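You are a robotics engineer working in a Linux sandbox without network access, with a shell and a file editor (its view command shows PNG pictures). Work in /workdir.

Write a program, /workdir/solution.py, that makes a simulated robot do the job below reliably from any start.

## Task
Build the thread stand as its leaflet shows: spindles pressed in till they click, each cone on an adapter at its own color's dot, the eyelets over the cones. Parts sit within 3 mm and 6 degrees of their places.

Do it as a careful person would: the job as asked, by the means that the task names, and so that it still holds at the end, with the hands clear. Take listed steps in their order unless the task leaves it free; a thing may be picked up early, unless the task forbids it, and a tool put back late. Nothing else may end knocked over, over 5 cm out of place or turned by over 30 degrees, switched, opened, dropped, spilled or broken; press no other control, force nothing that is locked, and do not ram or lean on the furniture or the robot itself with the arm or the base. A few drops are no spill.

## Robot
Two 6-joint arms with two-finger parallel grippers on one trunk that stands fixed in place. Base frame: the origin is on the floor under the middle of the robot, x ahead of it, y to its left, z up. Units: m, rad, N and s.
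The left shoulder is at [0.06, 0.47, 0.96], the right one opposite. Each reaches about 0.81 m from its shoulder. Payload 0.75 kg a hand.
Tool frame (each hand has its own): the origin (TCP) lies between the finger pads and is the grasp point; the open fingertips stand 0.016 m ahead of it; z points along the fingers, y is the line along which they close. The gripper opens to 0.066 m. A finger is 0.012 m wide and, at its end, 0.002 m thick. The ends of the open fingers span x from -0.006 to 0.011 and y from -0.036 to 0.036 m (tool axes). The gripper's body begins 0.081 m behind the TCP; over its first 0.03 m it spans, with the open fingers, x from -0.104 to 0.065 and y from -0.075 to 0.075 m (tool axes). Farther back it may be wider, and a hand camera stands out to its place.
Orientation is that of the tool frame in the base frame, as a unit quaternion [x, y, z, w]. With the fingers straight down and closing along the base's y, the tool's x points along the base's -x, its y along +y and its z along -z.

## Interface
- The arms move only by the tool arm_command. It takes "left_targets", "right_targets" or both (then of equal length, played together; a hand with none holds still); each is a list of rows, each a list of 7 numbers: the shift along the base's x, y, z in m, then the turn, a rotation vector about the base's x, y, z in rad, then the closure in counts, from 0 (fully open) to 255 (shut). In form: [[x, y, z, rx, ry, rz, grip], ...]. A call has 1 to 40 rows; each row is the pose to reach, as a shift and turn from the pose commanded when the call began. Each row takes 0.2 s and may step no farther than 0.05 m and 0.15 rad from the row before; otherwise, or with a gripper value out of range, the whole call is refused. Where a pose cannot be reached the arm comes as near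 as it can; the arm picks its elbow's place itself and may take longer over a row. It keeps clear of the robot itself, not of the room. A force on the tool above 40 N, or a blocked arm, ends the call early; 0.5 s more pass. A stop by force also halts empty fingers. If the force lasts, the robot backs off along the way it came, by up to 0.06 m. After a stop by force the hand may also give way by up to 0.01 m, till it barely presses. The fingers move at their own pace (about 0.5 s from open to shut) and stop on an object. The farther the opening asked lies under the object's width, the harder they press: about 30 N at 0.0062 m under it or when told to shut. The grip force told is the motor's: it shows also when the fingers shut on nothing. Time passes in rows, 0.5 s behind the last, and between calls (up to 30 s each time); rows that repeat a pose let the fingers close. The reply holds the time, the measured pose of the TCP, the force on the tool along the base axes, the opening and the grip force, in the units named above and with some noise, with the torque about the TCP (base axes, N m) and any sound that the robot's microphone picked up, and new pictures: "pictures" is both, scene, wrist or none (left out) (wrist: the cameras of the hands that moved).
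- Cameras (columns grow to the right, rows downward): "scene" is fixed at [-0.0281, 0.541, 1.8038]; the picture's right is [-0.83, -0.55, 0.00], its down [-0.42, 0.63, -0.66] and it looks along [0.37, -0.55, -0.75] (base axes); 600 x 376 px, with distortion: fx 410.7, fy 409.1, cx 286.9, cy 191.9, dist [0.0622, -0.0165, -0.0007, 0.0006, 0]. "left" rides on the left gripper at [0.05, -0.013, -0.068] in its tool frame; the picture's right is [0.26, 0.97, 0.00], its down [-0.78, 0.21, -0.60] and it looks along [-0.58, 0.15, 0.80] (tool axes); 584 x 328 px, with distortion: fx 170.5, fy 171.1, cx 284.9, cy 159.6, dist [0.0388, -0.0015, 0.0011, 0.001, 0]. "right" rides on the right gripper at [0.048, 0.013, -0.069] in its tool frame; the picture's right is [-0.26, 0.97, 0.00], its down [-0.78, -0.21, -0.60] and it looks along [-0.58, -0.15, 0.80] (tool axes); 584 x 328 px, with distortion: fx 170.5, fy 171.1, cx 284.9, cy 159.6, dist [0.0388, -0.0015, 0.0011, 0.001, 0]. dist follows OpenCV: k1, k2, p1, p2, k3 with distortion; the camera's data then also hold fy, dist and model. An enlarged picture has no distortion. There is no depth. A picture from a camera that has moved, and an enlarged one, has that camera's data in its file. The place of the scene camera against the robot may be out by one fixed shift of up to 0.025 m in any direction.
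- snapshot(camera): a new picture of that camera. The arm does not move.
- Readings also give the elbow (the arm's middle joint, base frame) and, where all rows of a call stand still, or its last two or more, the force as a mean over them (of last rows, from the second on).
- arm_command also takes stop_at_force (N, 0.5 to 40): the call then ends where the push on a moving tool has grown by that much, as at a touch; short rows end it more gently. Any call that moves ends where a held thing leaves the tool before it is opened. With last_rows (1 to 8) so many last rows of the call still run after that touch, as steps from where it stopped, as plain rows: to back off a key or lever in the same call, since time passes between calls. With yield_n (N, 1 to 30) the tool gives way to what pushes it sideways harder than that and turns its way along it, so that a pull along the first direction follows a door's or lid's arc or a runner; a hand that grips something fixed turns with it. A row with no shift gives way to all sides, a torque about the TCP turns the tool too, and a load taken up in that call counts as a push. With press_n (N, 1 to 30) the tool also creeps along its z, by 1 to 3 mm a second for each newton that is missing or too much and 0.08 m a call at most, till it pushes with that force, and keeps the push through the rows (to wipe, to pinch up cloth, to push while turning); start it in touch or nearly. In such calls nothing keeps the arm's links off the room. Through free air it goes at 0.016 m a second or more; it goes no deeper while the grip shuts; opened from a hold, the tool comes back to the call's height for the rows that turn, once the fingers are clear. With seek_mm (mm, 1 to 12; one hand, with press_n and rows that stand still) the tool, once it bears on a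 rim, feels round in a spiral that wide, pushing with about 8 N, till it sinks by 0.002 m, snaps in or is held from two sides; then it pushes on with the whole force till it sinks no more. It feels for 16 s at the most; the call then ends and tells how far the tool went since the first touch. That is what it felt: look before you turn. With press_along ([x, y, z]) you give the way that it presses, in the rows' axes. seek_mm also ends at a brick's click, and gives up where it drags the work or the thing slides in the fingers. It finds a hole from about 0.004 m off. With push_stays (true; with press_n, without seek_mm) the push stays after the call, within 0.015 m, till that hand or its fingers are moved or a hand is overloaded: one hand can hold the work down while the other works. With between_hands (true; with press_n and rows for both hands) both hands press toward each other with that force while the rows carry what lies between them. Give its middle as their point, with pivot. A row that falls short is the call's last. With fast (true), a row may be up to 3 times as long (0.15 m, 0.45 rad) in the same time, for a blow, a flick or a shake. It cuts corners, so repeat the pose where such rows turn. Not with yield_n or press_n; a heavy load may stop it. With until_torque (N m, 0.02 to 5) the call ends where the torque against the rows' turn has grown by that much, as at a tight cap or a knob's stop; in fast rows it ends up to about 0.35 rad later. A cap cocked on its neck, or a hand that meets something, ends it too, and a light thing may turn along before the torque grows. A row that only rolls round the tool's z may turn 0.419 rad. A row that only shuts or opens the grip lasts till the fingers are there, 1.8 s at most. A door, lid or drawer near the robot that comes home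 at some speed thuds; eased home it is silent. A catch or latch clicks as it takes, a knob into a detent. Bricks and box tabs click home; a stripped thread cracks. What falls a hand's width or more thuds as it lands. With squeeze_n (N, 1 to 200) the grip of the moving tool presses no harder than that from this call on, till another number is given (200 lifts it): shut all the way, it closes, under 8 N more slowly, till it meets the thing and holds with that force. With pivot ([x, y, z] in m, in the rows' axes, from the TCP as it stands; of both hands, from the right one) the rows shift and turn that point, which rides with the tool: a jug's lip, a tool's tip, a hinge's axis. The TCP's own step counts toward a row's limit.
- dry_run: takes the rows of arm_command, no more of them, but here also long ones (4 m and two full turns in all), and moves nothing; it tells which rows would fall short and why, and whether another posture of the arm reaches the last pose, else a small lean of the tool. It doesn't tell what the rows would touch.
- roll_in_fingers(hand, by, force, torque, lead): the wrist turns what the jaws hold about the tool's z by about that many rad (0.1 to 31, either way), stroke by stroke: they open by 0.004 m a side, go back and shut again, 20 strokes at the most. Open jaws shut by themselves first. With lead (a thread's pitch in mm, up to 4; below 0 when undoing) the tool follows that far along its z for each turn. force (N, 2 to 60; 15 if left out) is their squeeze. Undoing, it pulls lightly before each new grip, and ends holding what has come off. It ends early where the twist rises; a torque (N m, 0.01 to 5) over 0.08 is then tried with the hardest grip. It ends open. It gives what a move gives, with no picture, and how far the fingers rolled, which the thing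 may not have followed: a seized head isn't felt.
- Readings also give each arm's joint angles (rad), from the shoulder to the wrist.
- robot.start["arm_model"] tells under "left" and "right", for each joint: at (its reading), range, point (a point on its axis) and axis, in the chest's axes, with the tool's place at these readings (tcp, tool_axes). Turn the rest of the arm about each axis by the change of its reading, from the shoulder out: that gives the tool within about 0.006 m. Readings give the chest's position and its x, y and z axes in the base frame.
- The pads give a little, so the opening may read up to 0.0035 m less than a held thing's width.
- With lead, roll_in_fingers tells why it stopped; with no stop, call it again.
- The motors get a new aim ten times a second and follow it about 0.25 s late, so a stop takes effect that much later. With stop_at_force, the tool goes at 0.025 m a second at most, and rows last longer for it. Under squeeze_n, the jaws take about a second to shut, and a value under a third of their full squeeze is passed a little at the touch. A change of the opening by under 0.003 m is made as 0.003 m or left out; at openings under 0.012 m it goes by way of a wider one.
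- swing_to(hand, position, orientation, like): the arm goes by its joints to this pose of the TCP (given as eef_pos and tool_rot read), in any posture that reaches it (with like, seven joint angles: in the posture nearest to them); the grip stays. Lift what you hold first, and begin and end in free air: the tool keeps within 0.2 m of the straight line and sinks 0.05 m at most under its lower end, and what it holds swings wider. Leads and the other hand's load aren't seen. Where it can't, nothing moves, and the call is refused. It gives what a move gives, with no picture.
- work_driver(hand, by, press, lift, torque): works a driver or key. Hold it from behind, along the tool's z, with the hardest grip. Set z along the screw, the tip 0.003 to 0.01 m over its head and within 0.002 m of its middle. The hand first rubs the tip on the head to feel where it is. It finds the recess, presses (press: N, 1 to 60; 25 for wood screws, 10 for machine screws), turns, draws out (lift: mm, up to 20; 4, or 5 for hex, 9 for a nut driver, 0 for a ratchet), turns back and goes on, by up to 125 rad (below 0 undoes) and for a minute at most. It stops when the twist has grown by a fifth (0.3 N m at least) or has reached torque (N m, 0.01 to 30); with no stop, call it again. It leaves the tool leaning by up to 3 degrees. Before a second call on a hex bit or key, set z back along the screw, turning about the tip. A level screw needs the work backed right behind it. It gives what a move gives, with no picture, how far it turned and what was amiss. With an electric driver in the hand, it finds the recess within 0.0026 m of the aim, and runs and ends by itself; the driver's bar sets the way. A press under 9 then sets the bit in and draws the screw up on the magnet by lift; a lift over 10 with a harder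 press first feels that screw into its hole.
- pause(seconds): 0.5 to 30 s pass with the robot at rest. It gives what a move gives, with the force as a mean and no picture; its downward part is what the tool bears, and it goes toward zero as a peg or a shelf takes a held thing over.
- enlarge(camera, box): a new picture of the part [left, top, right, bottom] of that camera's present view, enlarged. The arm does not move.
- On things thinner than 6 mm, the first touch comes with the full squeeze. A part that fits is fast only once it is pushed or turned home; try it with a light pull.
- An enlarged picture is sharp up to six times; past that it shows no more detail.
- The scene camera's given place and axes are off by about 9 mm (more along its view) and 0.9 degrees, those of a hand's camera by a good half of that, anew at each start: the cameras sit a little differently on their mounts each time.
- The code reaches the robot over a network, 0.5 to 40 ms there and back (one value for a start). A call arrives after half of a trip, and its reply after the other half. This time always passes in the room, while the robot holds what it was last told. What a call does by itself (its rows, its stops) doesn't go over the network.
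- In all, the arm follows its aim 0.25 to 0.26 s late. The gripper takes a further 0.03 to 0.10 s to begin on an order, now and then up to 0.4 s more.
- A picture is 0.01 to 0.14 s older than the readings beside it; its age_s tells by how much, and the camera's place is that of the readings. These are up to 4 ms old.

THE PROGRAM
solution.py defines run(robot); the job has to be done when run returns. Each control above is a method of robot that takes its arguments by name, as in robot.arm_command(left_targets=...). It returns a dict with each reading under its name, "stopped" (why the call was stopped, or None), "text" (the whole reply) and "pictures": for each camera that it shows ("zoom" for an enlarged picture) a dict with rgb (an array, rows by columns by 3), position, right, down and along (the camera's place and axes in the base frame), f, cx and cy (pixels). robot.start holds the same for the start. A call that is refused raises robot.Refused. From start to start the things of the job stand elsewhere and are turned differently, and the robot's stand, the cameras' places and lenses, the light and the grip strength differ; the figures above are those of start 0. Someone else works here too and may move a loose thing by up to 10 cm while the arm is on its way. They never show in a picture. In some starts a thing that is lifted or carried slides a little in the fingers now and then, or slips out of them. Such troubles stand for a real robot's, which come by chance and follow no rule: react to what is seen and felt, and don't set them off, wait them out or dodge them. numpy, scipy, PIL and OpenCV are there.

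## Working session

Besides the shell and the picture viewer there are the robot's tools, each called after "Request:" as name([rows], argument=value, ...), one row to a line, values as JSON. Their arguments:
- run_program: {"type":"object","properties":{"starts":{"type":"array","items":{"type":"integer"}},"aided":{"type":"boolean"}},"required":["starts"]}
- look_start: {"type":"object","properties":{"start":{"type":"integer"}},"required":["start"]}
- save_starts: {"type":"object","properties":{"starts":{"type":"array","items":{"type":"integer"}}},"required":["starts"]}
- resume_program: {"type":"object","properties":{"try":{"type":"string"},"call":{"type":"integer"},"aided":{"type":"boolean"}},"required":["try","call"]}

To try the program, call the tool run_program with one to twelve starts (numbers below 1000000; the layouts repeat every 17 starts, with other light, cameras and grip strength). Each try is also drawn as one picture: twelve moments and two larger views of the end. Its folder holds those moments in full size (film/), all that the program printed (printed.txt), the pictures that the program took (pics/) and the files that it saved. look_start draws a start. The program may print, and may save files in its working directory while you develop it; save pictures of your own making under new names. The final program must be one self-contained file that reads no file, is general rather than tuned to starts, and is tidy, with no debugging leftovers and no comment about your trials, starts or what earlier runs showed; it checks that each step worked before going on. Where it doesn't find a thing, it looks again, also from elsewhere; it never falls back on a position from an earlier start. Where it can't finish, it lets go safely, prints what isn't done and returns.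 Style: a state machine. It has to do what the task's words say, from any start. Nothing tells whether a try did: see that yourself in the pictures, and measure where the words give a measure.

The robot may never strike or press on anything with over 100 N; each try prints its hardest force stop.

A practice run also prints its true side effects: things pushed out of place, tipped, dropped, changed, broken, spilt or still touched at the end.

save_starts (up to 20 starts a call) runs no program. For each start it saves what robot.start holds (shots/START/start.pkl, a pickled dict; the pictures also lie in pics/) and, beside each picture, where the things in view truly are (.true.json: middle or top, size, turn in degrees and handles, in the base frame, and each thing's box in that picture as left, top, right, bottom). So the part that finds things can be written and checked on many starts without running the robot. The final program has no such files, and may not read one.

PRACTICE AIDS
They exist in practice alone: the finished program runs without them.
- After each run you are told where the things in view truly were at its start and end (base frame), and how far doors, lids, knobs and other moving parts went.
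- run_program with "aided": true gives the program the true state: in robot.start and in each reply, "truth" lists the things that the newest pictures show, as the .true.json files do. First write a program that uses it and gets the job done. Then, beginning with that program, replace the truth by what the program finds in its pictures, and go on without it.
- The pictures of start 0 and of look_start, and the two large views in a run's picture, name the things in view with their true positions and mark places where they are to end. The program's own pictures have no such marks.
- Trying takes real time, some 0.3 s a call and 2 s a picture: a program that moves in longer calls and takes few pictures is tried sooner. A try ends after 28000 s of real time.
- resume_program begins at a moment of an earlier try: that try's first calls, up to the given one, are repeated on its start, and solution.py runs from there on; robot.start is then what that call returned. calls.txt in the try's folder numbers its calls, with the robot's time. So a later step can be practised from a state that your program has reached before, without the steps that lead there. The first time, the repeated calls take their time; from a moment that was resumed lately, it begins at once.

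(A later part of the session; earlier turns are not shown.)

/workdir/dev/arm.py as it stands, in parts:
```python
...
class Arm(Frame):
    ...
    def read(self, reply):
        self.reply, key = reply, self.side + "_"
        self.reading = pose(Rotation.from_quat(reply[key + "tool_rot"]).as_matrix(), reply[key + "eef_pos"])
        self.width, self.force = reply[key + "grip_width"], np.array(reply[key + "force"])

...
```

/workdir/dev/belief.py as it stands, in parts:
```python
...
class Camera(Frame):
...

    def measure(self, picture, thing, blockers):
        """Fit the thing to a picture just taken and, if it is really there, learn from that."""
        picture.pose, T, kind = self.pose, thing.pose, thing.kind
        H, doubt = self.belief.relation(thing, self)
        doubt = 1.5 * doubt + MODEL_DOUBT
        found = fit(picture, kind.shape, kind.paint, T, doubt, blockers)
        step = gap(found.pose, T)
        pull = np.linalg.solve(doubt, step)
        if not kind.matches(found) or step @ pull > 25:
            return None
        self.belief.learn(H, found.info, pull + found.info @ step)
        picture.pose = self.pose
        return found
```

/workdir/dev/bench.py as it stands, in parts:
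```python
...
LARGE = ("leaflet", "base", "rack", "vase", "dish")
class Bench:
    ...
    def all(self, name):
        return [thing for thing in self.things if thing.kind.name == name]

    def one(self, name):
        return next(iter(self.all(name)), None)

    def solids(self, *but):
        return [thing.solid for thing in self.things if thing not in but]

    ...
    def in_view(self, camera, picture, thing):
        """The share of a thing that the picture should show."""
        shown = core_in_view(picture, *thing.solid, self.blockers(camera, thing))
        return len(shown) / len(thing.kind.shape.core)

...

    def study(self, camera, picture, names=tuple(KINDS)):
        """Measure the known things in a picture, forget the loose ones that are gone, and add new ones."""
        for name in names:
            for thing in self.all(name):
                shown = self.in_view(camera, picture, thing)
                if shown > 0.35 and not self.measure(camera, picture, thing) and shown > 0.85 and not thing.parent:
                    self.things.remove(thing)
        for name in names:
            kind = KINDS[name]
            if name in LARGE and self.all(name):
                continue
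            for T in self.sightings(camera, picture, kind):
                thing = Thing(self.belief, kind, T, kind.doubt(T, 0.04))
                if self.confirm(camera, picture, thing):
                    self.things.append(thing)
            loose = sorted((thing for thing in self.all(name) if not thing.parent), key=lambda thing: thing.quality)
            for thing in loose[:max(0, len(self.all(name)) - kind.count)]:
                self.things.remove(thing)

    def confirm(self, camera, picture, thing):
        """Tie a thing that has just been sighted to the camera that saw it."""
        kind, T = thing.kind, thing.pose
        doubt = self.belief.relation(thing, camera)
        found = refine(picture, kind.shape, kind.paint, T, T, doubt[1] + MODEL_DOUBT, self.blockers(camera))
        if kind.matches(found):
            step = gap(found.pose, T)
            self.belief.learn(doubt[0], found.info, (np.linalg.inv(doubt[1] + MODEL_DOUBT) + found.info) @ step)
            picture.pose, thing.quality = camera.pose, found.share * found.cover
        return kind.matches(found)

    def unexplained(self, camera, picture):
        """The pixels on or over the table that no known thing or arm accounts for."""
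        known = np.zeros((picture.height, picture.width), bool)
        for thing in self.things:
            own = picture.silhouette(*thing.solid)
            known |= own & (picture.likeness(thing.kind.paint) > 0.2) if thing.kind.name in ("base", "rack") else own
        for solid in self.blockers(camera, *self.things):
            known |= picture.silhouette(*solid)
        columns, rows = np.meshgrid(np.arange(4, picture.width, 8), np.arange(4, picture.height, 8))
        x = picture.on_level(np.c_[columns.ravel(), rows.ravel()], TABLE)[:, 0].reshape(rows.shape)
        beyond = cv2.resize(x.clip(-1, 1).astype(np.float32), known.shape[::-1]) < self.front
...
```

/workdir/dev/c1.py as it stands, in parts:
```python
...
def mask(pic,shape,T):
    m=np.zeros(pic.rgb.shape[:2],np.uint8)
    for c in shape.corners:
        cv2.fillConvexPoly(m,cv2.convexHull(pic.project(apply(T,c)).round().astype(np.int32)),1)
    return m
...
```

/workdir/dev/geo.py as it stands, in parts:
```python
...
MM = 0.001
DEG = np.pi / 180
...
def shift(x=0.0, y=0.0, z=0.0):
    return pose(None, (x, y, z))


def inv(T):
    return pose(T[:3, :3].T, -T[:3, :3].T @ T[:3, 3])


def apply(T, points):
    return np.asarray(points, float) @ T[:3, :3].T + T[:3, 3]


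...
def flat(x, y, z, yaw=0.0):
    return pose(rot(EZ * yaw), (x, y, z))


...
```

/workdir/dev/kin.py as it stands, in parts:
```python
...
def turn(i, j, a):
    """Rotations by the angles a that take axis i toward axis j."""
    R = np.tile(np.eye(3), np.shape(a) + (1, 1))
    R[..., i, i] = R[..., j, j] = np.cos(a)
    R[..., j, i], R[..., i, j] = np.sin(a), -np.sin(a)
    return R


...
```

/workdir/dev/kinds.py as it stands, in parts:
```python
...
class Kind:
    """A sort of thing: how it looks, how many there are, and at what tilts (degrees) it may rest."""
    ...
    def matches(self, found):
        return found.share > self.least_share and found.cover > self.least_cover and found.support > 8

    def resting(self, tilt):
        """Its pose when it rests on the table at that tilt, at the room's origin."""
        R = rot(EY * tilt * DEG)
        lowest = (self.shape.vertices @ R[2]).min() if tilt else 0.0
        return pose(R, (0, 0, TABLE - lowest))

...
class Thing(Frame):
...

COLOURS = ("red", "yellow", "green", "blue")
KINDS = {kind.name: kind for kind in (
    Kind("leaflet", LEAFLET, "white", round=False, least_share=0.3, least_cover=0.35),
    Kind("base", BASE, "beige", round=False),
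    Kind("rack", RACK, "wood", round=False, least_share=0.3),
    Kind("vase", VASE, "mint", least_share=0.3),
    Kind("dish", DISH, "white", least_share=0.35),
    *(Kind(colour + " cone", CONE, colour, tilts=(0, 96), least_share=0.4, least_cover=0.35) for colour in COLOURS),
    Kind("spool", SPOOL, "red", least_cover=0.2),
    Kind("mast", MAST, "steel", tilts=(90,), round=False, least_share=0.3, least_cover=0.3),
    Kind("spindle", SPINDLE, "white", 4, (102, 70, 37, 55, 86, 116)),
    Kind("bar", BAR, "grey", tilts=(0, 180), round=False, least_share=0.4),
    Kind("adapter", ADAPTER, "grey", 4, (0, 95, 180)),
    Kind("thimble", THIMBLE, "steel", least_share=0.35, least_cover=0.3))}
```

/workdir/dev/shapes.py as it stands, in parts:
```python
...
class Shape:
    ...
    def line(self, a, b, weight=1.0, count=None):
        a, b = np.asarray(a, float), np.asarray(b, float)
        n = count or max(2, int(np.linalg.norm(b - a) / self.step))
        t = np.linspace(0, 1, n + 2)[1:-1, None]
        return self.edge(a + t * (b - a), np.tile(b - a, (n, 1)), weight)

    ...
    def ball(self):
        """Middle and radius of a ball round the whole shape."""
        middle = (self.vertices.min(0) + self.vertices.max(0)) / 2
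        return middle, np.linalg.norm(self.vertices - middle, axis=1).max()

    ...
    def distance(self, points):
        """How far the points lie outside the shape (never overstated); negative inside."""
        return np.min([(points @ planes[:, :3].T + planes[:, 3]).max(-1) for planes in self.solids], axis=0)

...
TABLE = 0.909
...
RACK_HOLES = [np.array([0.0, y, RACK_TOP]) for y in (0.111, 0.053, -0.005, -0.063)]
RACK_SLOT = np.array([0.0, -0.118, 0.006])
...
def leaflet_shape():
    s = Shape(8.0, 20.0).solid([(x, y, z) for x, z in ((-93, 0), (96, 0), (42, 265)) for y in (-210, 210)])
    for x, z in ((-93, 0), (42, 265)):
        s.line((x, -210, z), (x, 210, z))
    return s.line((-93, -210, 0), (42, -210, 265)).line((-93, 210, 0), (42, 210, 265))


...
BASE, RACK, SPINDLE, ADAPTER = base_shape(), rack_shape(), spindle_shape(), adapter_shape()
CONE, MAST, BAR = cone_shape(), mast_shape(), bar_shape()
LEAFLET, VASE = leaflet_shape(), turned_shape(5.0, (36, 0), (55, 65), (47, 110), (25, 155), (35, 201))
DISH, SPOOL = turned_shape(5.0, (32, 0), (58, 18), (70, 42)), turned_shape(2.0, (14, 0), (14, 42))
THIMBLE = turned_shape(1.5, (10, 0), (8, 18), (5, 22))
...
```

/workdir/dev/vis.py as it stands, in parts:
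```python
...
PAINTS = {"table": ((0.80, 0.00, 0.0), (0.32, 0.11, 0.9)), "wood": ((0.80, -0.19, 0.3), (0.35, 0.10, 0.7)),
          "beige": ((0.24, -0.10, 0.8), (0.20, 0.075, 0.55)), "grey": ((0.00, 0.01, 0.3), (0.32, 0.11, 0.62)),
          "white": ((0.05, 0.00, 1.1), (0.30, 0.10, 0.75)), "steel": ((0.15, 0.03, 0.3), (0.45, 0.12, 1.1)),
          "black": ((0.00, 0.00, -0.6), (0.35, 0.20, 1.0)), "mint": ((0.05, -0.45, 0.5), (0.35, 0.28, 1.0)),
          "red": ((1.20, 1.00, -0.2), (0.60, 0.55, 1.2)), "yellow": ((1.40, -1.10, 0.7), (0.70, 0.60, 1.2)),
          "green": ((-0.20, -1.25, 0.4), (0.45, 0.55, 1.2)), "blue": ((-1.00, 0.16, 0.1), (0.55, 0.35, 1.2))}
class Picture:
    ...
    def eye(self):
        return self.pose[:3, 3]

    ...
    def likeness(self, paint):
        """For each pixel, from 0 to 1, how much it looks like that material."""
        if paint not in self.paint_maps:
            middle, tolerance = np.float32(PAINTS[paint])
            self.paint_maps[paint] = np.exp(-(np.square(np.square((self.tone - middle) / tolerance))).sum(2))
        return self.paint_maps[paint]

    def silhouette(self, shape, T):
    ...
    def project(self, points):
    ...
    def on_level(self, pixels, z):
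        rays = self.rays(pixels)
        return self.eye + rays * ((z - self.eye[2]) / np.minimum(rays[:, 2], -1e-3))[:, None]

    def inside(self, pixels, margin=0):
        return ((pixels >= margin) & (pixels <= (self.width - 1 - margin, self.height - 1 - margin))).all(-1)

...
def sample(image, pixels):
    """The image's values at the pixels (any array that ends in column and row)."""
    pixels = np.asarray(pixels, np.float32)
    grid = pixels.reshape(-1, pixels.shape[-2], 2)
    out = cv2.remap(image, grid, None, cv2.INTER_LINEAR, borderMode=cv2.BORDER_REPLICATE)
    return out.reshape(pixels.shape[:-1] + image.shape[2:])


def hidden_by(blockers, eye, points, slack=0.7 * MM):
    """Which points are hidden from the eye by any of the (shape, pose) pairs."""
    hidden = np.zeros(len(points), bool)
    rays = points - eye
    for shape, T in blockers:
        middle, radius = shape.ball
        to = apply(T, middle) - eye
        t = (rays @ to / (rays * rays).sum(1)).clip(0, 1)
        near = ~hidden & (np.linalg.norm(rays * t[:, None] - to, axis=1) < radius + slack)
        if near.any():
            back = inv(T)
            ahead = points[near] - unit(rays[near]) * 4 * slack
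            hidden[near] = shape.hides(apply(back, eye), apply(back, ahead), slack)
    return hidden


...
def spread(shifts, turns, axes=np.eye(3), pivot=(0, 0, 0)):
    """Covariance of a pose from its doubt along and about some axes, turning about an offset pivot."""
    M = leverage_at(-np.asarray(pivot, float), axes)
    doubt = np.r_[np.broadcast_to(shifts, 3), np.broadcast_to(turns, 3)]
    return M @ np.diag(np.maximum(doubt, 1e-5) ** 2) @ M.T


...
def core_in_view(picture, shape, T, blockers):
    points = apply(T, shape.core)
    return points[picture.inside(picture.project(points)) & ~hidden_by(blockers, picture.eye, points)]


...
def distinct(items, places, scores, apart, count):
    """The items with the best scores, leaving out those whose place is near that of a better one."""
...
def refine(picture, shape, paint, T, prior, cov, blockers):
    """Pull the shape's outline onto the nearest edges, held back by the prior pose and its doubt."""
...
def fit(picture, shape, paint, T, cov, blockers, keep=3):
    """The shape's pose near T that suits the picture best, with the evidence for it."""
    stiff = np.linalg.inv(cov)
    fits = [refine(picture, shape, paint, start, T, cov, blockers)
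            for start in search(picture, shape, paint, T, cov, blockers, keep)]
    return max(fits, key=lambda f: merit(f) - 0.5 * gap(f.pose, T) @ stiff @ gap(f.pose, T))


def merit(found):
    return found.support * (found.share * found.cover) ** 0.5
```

View /workdir/v/a.png

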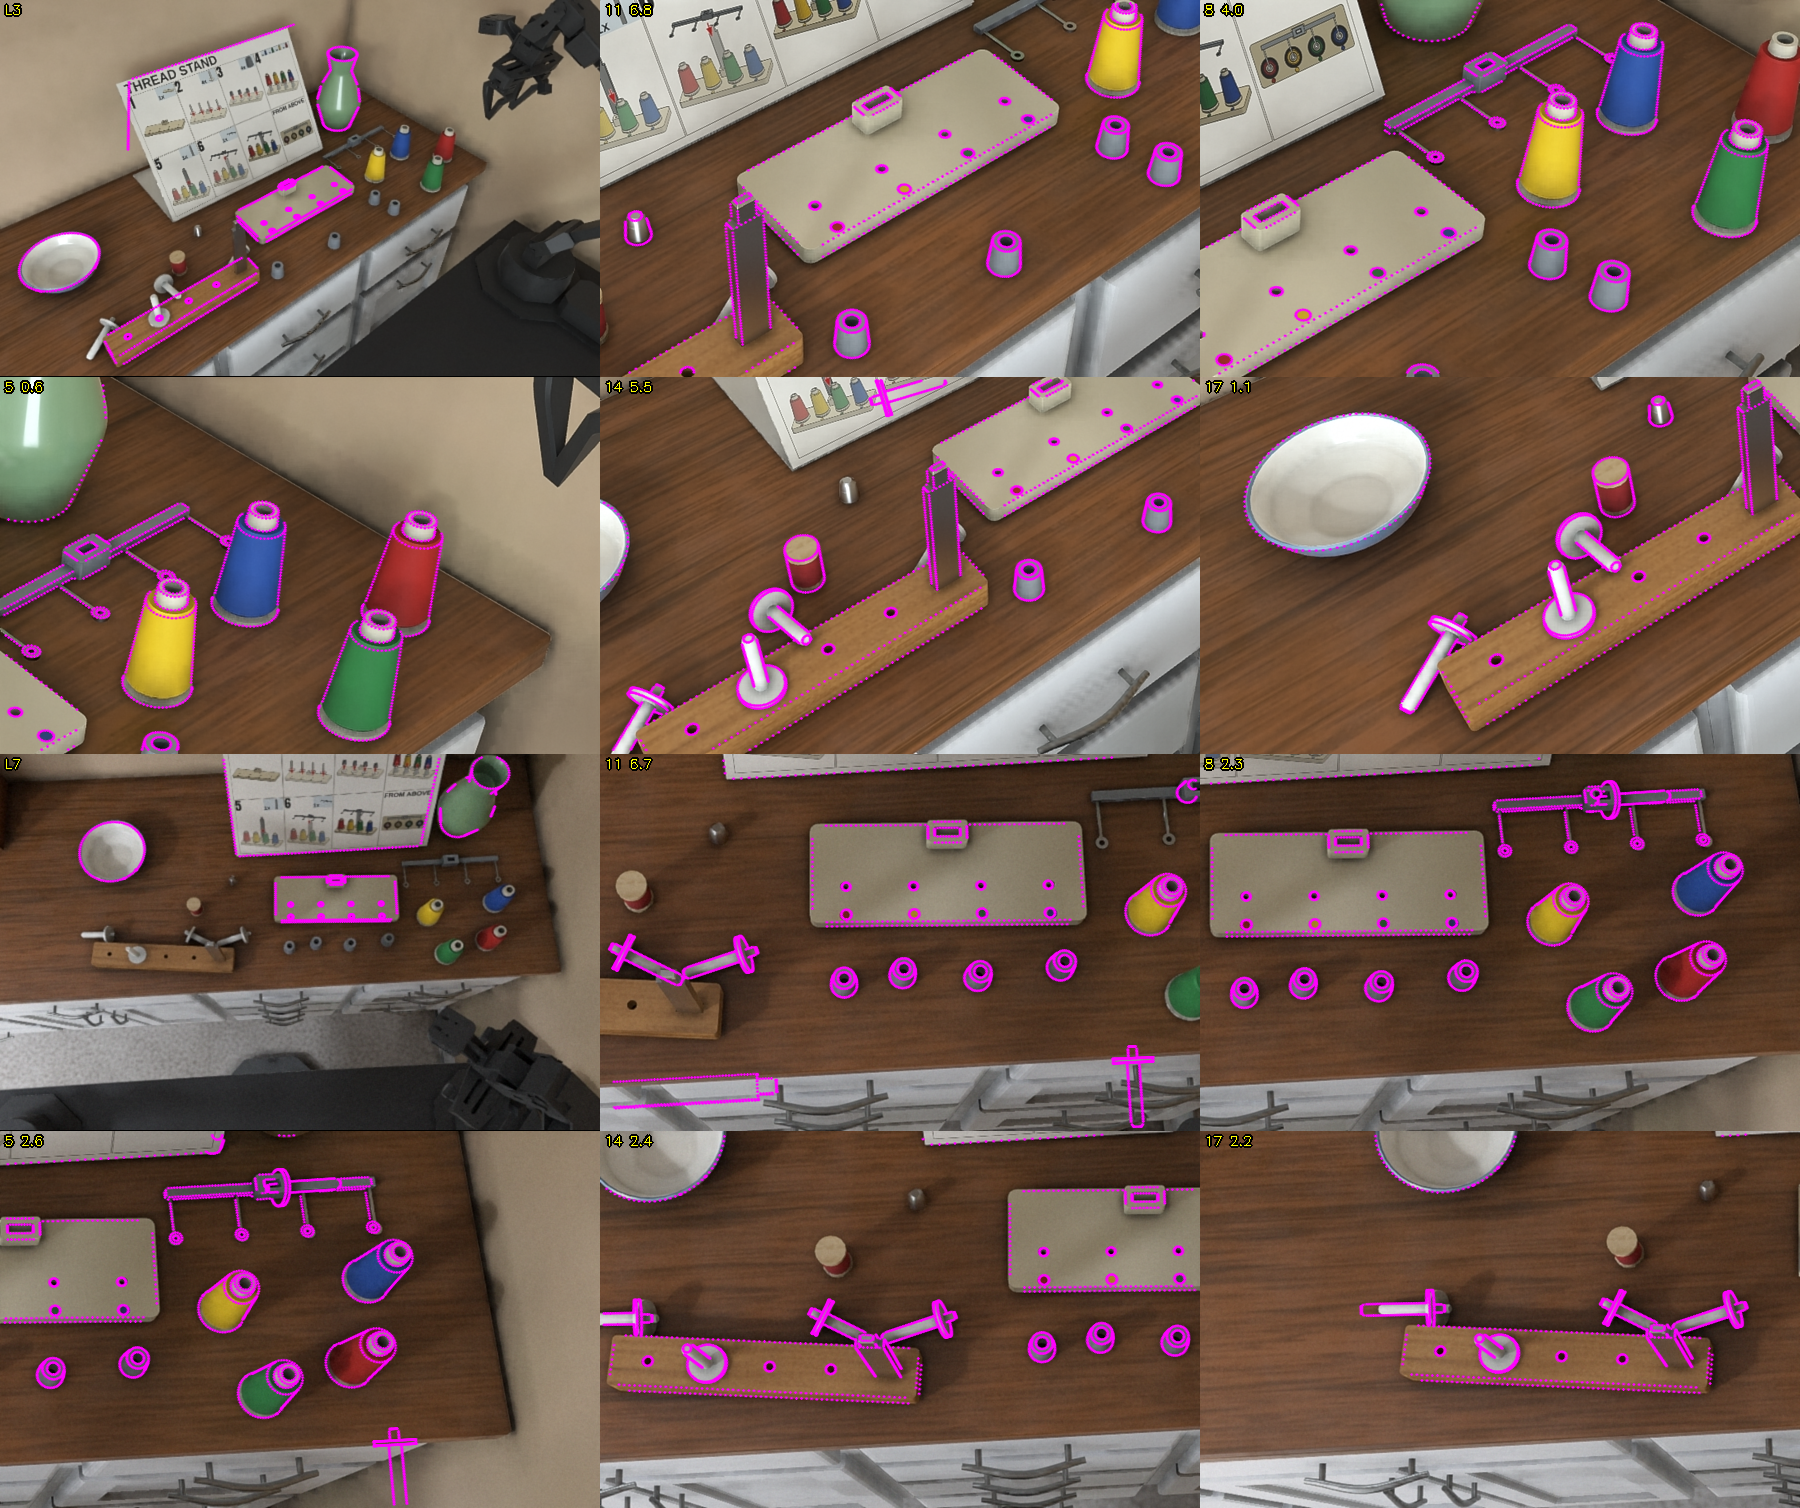

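```bash
cd /workdir/dev && python - <<'EOF'
s=open('vis.py').read()
s=s.replace('''"white": ((0.05, 0.00, 1.1), (0.30, 0.10, 0.75)), "steel": ((0.15, 0.03, 0.3), (0.45, 0.12, 1.1)),''','''"white": ((0.05, 0.00, 1.0), (0.33, 0.11, 1.05)), "steel": ((0.15, 0.03, 0.3), (0.42, 0.13, 1.3)),
          "tan": ((0.42, -0.09, 0.8), (0.22, 0.10, 0.55)),''')
s=s.replace('''        """For each pixel, from 0 to 1, how much it looks like that material."""
        if paint not in self.paint_maps:
            middle, tolerance = np.float32(PAINTS[paint])
            self.paint_maps[paint] = np.exp(-(np.square(np.square((self.tone - middle) / tolerance))).sum(2))
''','''        """For each pixel, from 0 to 1, how much it looks like one of the materials named."""
        if paint not in self.paint_maps:
            misses = [cv2.transform(np.square(np.square((self.tone - middle) / tolerance)), np.ones((1, 3)))
                      for middle, tolerance in np.float32([PAINTS[name] for name in paint.split()])]
            self.paint_maps[paint] = np.exp(-np.min(misses, axis=0))
''')
s=s.replace('''def hidden_by(''','''def grown(mask, pixels):
    return cv2.dilate(mask.astype(np.uint8), np.ones((2 * pixels + 1,) * 2)) > 0


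def hidden_by(''')
open('vis.py','w').write(s)
s=open('kinds.py').read()
a=s.index('COLOURS = ')
s=s[:a]+'''COLOURS = ("red", "yellow", "green", "blue")
KINDS = {kind.name: kind for kind in (
    Kind("leaflet", LEAFLET, "white", round=False, least_share=0.3, least_cover=0.35),
    Kind("base", BASE, "beige", round=False),
    Kind("rack", RACK, "wood", round=False, least_share=0.3),
    Kind("vase", VASE, "mint", least_share=0.3),
    Kind("dish", DISH, "white", least_share=0.35),
    *(Kind(colour + " cone", CONE, colour, tilts=(0, 96), least_share=0.4, least_cover=0.35) for colour in COLOURS),
    Kind("spool", SPOOL, "red tan"),
    Kind("bar", BAR, "grey", tilts=(0, 180), round=False, least_share=0.4),
    Kind("spindle", SPINDLE, "white", 4, (102, 70, 37, 55, 86, 116)),
    Kind("adapter", ADAPTER, "grey", 4, (0, 95, 180)),
    Kind("mast", MAST, "steel", tilts=(90,), round=False, least_share=0.3, least_cover=0.3),
    Kind("thimble", THIMBLE, "steel", least_share=0.3, least_cover=0.35))}
'''
open('kinds.py','w').write(s)
s=open('bench.py').read()
a=s.index('    def study(')
s=s[:a]+'''    def study(self, camera, picture, names=tuple(KINDS)):
        """Measure the known things in a picture, forget the loose ones that are gone, and add new ones."""
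        kinds = [KINDS[name] for name in names]
        for thing in sum((self.all(name) for name in names), []):
            shown = self.in_view(camera, picture, thing)
            if shown > 0.35 and not self.measure(camera, picture, thing) and shown > 0.85 and not thing.parent:
                self.things.remove(thing)
        for kind in kinds:
            self.look_in_rack(camera, picture, kind)
        for kind in kinds:
            if kind.count > 1 or not self.all(kind.name):
                self.look_on_table(camera, picture, kind)
            loose = sorted((thing for thing in self.all(kind.name) if not thing.parent), key=lambda t: t.quality)
            for thing in loose[:max(0, len(self.all(kind.name)) - kind.count)]:
                self.things.remove(thing)

    def enter(self, camera, picture, kind, T):
        """Add a thing that has just been sighted, tied to the camera that saw it."""
        thing = Thing(self.belief, kind, T, kind.doubt(T, 0.04))
        found = camera.measure(picture, thing, self.blockers(camera), sighted=True)
        if found:
            thing.quality = found.share * found.cover
            self.things.append(thing)

    def look_in_rack(self, camera, picture, kind):
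        for rack in self.all("rack"):
            for place in {"mast": [RACK_SLOT], "spindle": RACK_HOLES}.get(kind.name, []):
                T, blockers = rack.pose @ shift(*place), self.blockers(camera)
                if self.has_room(picture, kind, T, blockers):
                    found = fit(picture, kind.shape, kind.paint, T, spread((2 * MM, 2 * MM, 0), 0.7 * DEG), blockers, 1)
                    if kind.matches(found):
                        self.enter(camera, picture, kind, found.pose)

    def look_on_table(self, camera, picture, kind):
        """Explain the patches of a kind's colour that no known thing accounts for, the largest first."""
        known, spent = self.accounted_for(camera, picture), picture.before(self.front)
        for _ in range(2 * kind.count + 2):
            blob = self.largest_blob(picture, kind, ~(known | spent))
            if blob is None:
                return
            found = self.explain(camera, picture, kind, blob, known)
            if found:
                self.enter(camera, picture, kind, found.pose)
                known |= grown(picture.silhouette(kind.shape, found.pose), 2)
            else:
                spent |= blob

    def accounted_for(self, camera, picture):
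        known = np.zeros((picture.height, picture.width), bool)
        for thing in self.things:
            own = picture.silhouette(*thing.solid)
            if thing.kind.name in ("base", "rack"):
                own &= picture.likeness("white") < np.maximum(picture.likeness(thing.kind.paint), 0.5)
            known |= own
        for solid in self.blockers(camera, *self.things):
            known |= picture.silhouette(*solid)
        return grown(known, 2)

    def largest_blob(self, picture, kind, free):
        """The largest patch of the kind's colour that could be a good part of such a thing."""
        seeds = ((picture.likeness(kind.paint) > 0.5) & free).astype(np.uint8)
        _, labels, stats, middles = cv2.connectedComponentsWithStats(seeds)
        for k in 1 + np.argsort(-stats[1:, cv2.CC_STAT_AREA])[:12]:
            x, y, _ = picture.on_level(middles[k], TABLE + kind.shape.ball[0][2])[0]
            if x < (0.95 if kind.name in LARGE else 0.75) and self.wall - 0.03 < y < 0.6:
                whole = picture.silhouette(kind.shape, shift(x, y) @ kind.resting(kind.tilts[0])).sum()
                if stats[k, cv2.CC_STAT_AREA] > max(0.2 * whole, 25):
                    return labels == k
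        return None

    def explain(self, camera, picture, kind, blob, known):
        """The best fit of a resting thing of this kind to a patch of its colour, if any will do."""
        blockers, fits = self.blockers(camera), []
        for T in self.guesses(picture, kind, blob, known):
            if self.has_room(picture, kind, T, blockers) and spill(picture, kind, T, known) < 0.45:
                doubt = kind.doubt(T, 0.002 + 0.06 * kind.shape.ball[1])
                found = fit(picture, kind.shape, kind.paint, T, doubt, blockers, 2)
                beside = spill(picture, kind, found.pose, known)
                if kind.matches(found) and beside < 0.25 and self.has_room(picture, kind, found.pose, blockers):
                    fits.append((merit(found) * (1 - beside) ** 2, len(fits), found))
        return max(fits)[2] if fits else None

    def guesses(self, picture, kind, blob, known):
        """For each way of resting, the poses that put most of the thing onto its colour."""
        rng = np.random.default_rng(0)
        pixels = np.argwhere(blob)[:, ::-1]
        hope = cv2.GaussianBlur(np.where(known, 0.4, picture.likeness(kind.paint)).astype(np.float32), (0, 0), 1.5)
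        hope[[0, -1]] = hope[:, [0, -1]] = 0.3
        guesses = []
        for tilt in kind.tilts:
            rest, turns = kind.resting(tilt), bool(tilt % 180) or not kind.round
            core, n = apply(rest, kind.shape.core[::2]), 6000 if turns else 600
            rays, yaws = picture.rays(rng.choice(pixels, n)), rng.uniform(-np.pi, np.pi, n) * turns
            points = core @ turn(0, 1, -yaws)
            pinned = points[np.arange(n), rng.integers(len(core), size=n)]
            offsets = picture.eye + rays * ((pinned[:, 2] - picture.eye[2]) / rays[:, 2])[:, None] - pinned
            scores = sample(hope, picture.project(points + offsets[:, None])).mean(1) * (offsets[:, 0] > self.front)
            tries, headings = np.c_[offsets[:, :2], yaws, scores], np.c_[np.cos(yaws), np.sin(yaws)]
            for x, y, yaw, score in distinct(tries, headings, scores, 0.7, 2):
                guesses.append((score, flat(x, y, 0, yaw) @ rest))
                if not kind.round:
                    guesses.append((score, flat(x, y, 0, yaw + np.pi) @ rest))
        least = max(0.8 * max(score for score, _ in guesses), kind.least_cover)
        return [T for score, T in guesses if score > least]

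    def has_room(self, picture, kind, T, blockers):
        """Whether most of such a thing would be in plain view, and not inside another one."""
        core = apply(T, kind.shape.core)
        return (len(core_in_view(picture, kind.shape, T, blockers)) > 0.5 * len(core)
                and all((shape.distance(apply(inv(S), core)) < -0.5 * MM).mean() < 0.2 for shape, S in self.solids()))


def spill(picture, kind, T, known):
    """How much of the thing's own colour lies round it; a true sighting stands out from its surroundings."""
    own = picture.silhouette(kind.shape, T)
    ring = grown(own, 6) & ~grown(own, 2)
    return (picture.likeness(kind.paint) * ~known)[ring].sum() / max(ring.sum(), 1)
'''
open('bench.py','w').write(s)
s=open('vis.py').read()
s=s.replace('''    def inside(self''','''    def before(self, x):
        """The pixels that look down past the table's level short of that x."""
        columns, rows = np.meshgrid(np.arange(4, self.width, 8), np.arange(4, self.height, 8))
        ahead = self.on_level(np.c_[columns.ravel(), rows.ravel()], TABLE)[:, 0].reshape(rows.shape)
        return cv2.resize(ahead.clip(-1, 1).astype(np.float32), (self.width, self.height)) < x

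    def inside(self''')
open('vis.py','w').write(s)
s=open('belief.py').read()
s=s.replace("def measure(self, picture, thing, blockers):","def measure(self, picture, thing, blockers, sighted=False):")
s=s.replace("        found = fit(picture, kind.shape, kind.paint, T, doubt, blockers)\n","""        found = (refine(picture, kind.shape, kind.paint, T, T, doubt, blockers) if sighted
                 else fit(picture, kind.shape, kind.paint, T, doubt, blockers))
""")
open('belief.py','w').write(s)
s=open('shapes.py').read()
s=s.replace('''    return s.line((-93, -210, 0), (42, -210, 265)).line((-93, 210, 0), (42, 210, 265))''','''    return s.line((-93, -210, 0), (42, -210, 265)).line((-93, 210, 0), (42, 210, 265))''')
open('shapes.py','w').write(s)
EOF
time python s1.py
```

```text
1 14s front 0.353 wall -0.653 off [5. 7.] worst 6 MISS mast[0.426, 0.025]; TILT spindle 78/102; MISS leaflet[0.731, -0.108]; MISS thimble[0.59, 0.03]; FALSE thimble [ 0.54 -0.39] q0.22; FALSE mast [0.64 0.02] q0.37
0 21s front 0.342 wall -0.670 off [ 5. -9.] worst 3 MISS red cone[0.484, -0.613]; MISS yellow cone[0.495, -0.42]; MISS mast[0.414, -0.01]; MISS spindle[0.481, 0.269]; MISS spindle[0.511, 0.154]; MISS vase[0.7, -0.52]; MISS leaflet[0.732, -0.228]; YAW rack 166/-14.0; FALSE vase [ 0.72 -0.57] q0.27; FALSE spindle [0.42 0.05] q0.88; FALSE spindle [0.44 0.11] q0.88
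2 17s front 0.349 wall -0.643 off [ -7. -25.] worst 3 MISS mast[0.425, 0.019]; MISS leaflet[0.743, -0.158]; FALSE mast [0.49 0.05] q0.16
3 19s front 0.296 wall -0.615 off [-4. -1.] worst 2 MISS mast[0.387, 0.03]; MISS bar[0.536, -0.445]; MISS spindle[0.43, 0.013]; MISS leaflet[0.69, -0.157]; FALSE bar [ 0.62 -0.24] q0.18; FALSE mast [ 0.5  -0.04] q0.64; FALSE spindle [ 0.55 -0.39] q0.39
4 15s front 0.374 wall -0.692 off [-9.  1.] worst 4 MISS mast[0.506, 0.063]; MISS rack[0.491, 0.18]; MISS leaflet[0.74, -0.171]; MISS thimble[0.59, 0.03]; FALSE rack [0.5  0.22] q0.46; FALSE mast [0.54 0.05] q0.39
5 13s front 0.395 wall -0.683 off [ 2. 15.] worst 11 MISS mast[0.51, 0.058]; YAW rack -169/11.0; MISS leaflet[0.784, -0.186]; MISS thimble[0.64, 0.03]; FALSE thimble [ 0.56 -0.02] q0.41; FALSE mast [ 0.76 -0.  ] q0.43
6 17s front 0.281 wall -0.749 off [ 3. -6.] worst 5 MISS red cone[0.379, -0.547]; MISS yellow cone[0.45, -0.513]; MISS blue cone[0.378, -0.644]; MISS mast[0.375, -0.078]; MISS leaflet[0.694, -0.29]; FALSE leaflet [ 0.48 -0.29] q0.11
7 12s front 0.354 wall -0.678 off [-16.  19.] worst 8 MISS mast[0.412, 0.06]; MISS bar[0.586, -0.445]; TILT spindle 36/102; FALSE bar [ 0.65 -0.47] q0.52
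9 14s front 0.403 wall -0.603 off [-3.  1.] worst 7 MISS mast[0.496, 0.01]; MISS spindle[0.489, 0.064]; YAW rack -172/8.0; FALSE spindle [0.48 0.18] q0.76; short leaflet
8 21s front 0.286 wall -0.673 off [ 8. -0.] worst 22 MISS mast[0.375, -0.028]; TILT spindle 44/60; TILT spindle 90/102; MISS leaflet[0.694, -0.24]
10 17s front 0.320 wall -0.766 off [-23.  -9.] worst 15 MISS mast[0.363, -0.032]; TILT spindle 40/102; MISS leaflet[0.688, -0.284]
11 21s front 0.352 wall -0.650 off [-6. 25.] worst 3 TILT mast 65/0; YAW mast 130/-16.0; MISS spindle[0.465, 0.36]; MISS spindle[0.513, 0.203]; MISS rack[0.462, 0.179]; MISS leaflet[0.744, -0.19]; MISS vase[0.7, -0.47]; FALSE vase [ 0.73 -0.53] q0.41; short dish
12 16s front 0.418 wall -0.740 off [-16. -11.] worst 25 TILT yellow cone 92/0; MISS blue cone[0.56, -0.539]; MISS mast[0.485, 0.02]; MISS leaflet[0.784, -0.213]; MISS thimble[0.64, -0.02]; FALSE mast [ 0.72 -0.19] q0.29; FALSE thimble [ 0.62 -0.64] q0.48
13 21s front 0.364 wall -0.712 off [-6. 22.] worst 2 MISS red cone[0.486, -0.619]; MISS blue cone[0.428, -0.547]; MISS mast[0.396, -0.045]; MISS spindle[0.431, 0.043]; MISS thimble[0.59, -0.02]; FALSE mast [ 0.44 -0.04] q0.22; FALSE spindle [ 0.61 -0.47] q0.55; FALSE thimble [ 0.43 -0.13] q0.32
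14 17s front 0.289 wall -0.662 off [-9.  4.] worst 2 MISS red cone[0.396, -0.533]; MISS blue cone[0.436, -0.598]; MISS mast[0.368, -0.021]; MISS bar[0.528, -0.503]; MISS spindle[0.438, 0.045]; MISS leaflet[0.691, -0.229]; MISS thimble[0.54, -0.02]; MISS vase[0.65, -0.52]; FALSE vase [ 0.69 -0.55] q0.34; FALSE leaflet [ 0.52 -0.02] q0.19; FALSE bar [ 0.62 -0.26] q0.41; FALSE mast [ 0.51 -0.71] q0.38; short spool
16 14s front 0.319 wall -0.705 off 0.0 worst 0 MISS base[0.512, -0.216]; MISS adapter[0.36, -0.062]; MISS red cone[0.357, -0.533]; MISS adapter[0.42, -0.224]; MISS yellow cone[0.444, -0.402]; MISS adapter[0.336, -0.155]; MISS green cone[0.365, -0.448]; MISS adapter[0.355, -0.288]; MISS blue cone[0.461, -0.5]; MISS mast[0.417, 0.023]; MISS bar[0.542, -0.519]; MISS spindle[0.357, 0.224]; MISS spindle[0.401, 0.192]; MISS spindle[0.407, 0.135]; MISS spindle[0.339, -0.015]; MISS rack[0.406, 0.141]; MISS leaflet[0.694, -0.24]; MISS thimble[0.54, -0.02]; MISS vase[0.65, -0.52]; FALSE leaflet [ 0.75 -0.25] q0.29; FALSE rack [0.43 0.15] q0.35; FALSE vase [ 0.68 -0.53] q0.53; FALSE spindle [ 0.37 -0.02] q0.81; FALSE adapter [ 0.39 -0.07] q0.84; FALSE adapter [ 0.36 -0.16] q0.71; FALSE adapter [ 0.38 -0.29] q0.71; FALSE adapter [ 0.45 -0.23] q0.74; FALSE mast [ 0.63 -0.11] q0.40; FALSE red cone [ 0.38 -0.54] q0.47; FALSE yellow cone [ 0.47 -0.41] q0.50; FALSE green cone [ 0.39 -0.46] q0.50; FALSE blue cone [ 0.49 -0.51] q0.81; FALSE spindle [ 0.58 -0.45] q0.43; FALSE bar [ 0.57 -0.52] q0.46; FALSE spindle [ 0.63 -0.05] q0.35; FALSE spindle [0.38 0.23] q0.78
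15 17s front 0.315 wall -0.632 off [-5. -7.] worst 6 MISS mast[0.365, 0.025]; MISS thimble[0.54, 0.03]; MISS leaflet[0.688, -0.184]; FALSE mast [ 0.43 -0.05] q0.65
real	2m24.286s
user	4m42.979s
sys	0m2.380s
```

```bash
cd /workdir; ls; wc -l dev/*.py
```

```text
data
dev
lst.py
mont.py
pics
runs
shots
solution.py
start0
v
  114 dev/arm.py
  119 dev/belief.py
  177 dev/bench.py
   55 dev/c1.py
   19 dev/c2.py
    9 dev/c3.py
   23 dev/c4.py
   18 dev/dbg.py
   75 dev/geo.py
   45 dev/k1.py
   22 dev/k2.py
   33 dev/k3.py
   63 dev/kin.py
   60 dev/kin_old.py
   69 dev/kinds.py
   32 dev/m1.py
   51 dev/m2.py
   61 dev/m3.py
   31 dev/m4.py
   51 dev/meas.py
   48 dev/s1.py
  253 dev/shapes.py
   13 dev/t1.py
  283 dev/vis.py
  168 dev/vis_old.py
   38 dev/xl.py
 1930 total
```

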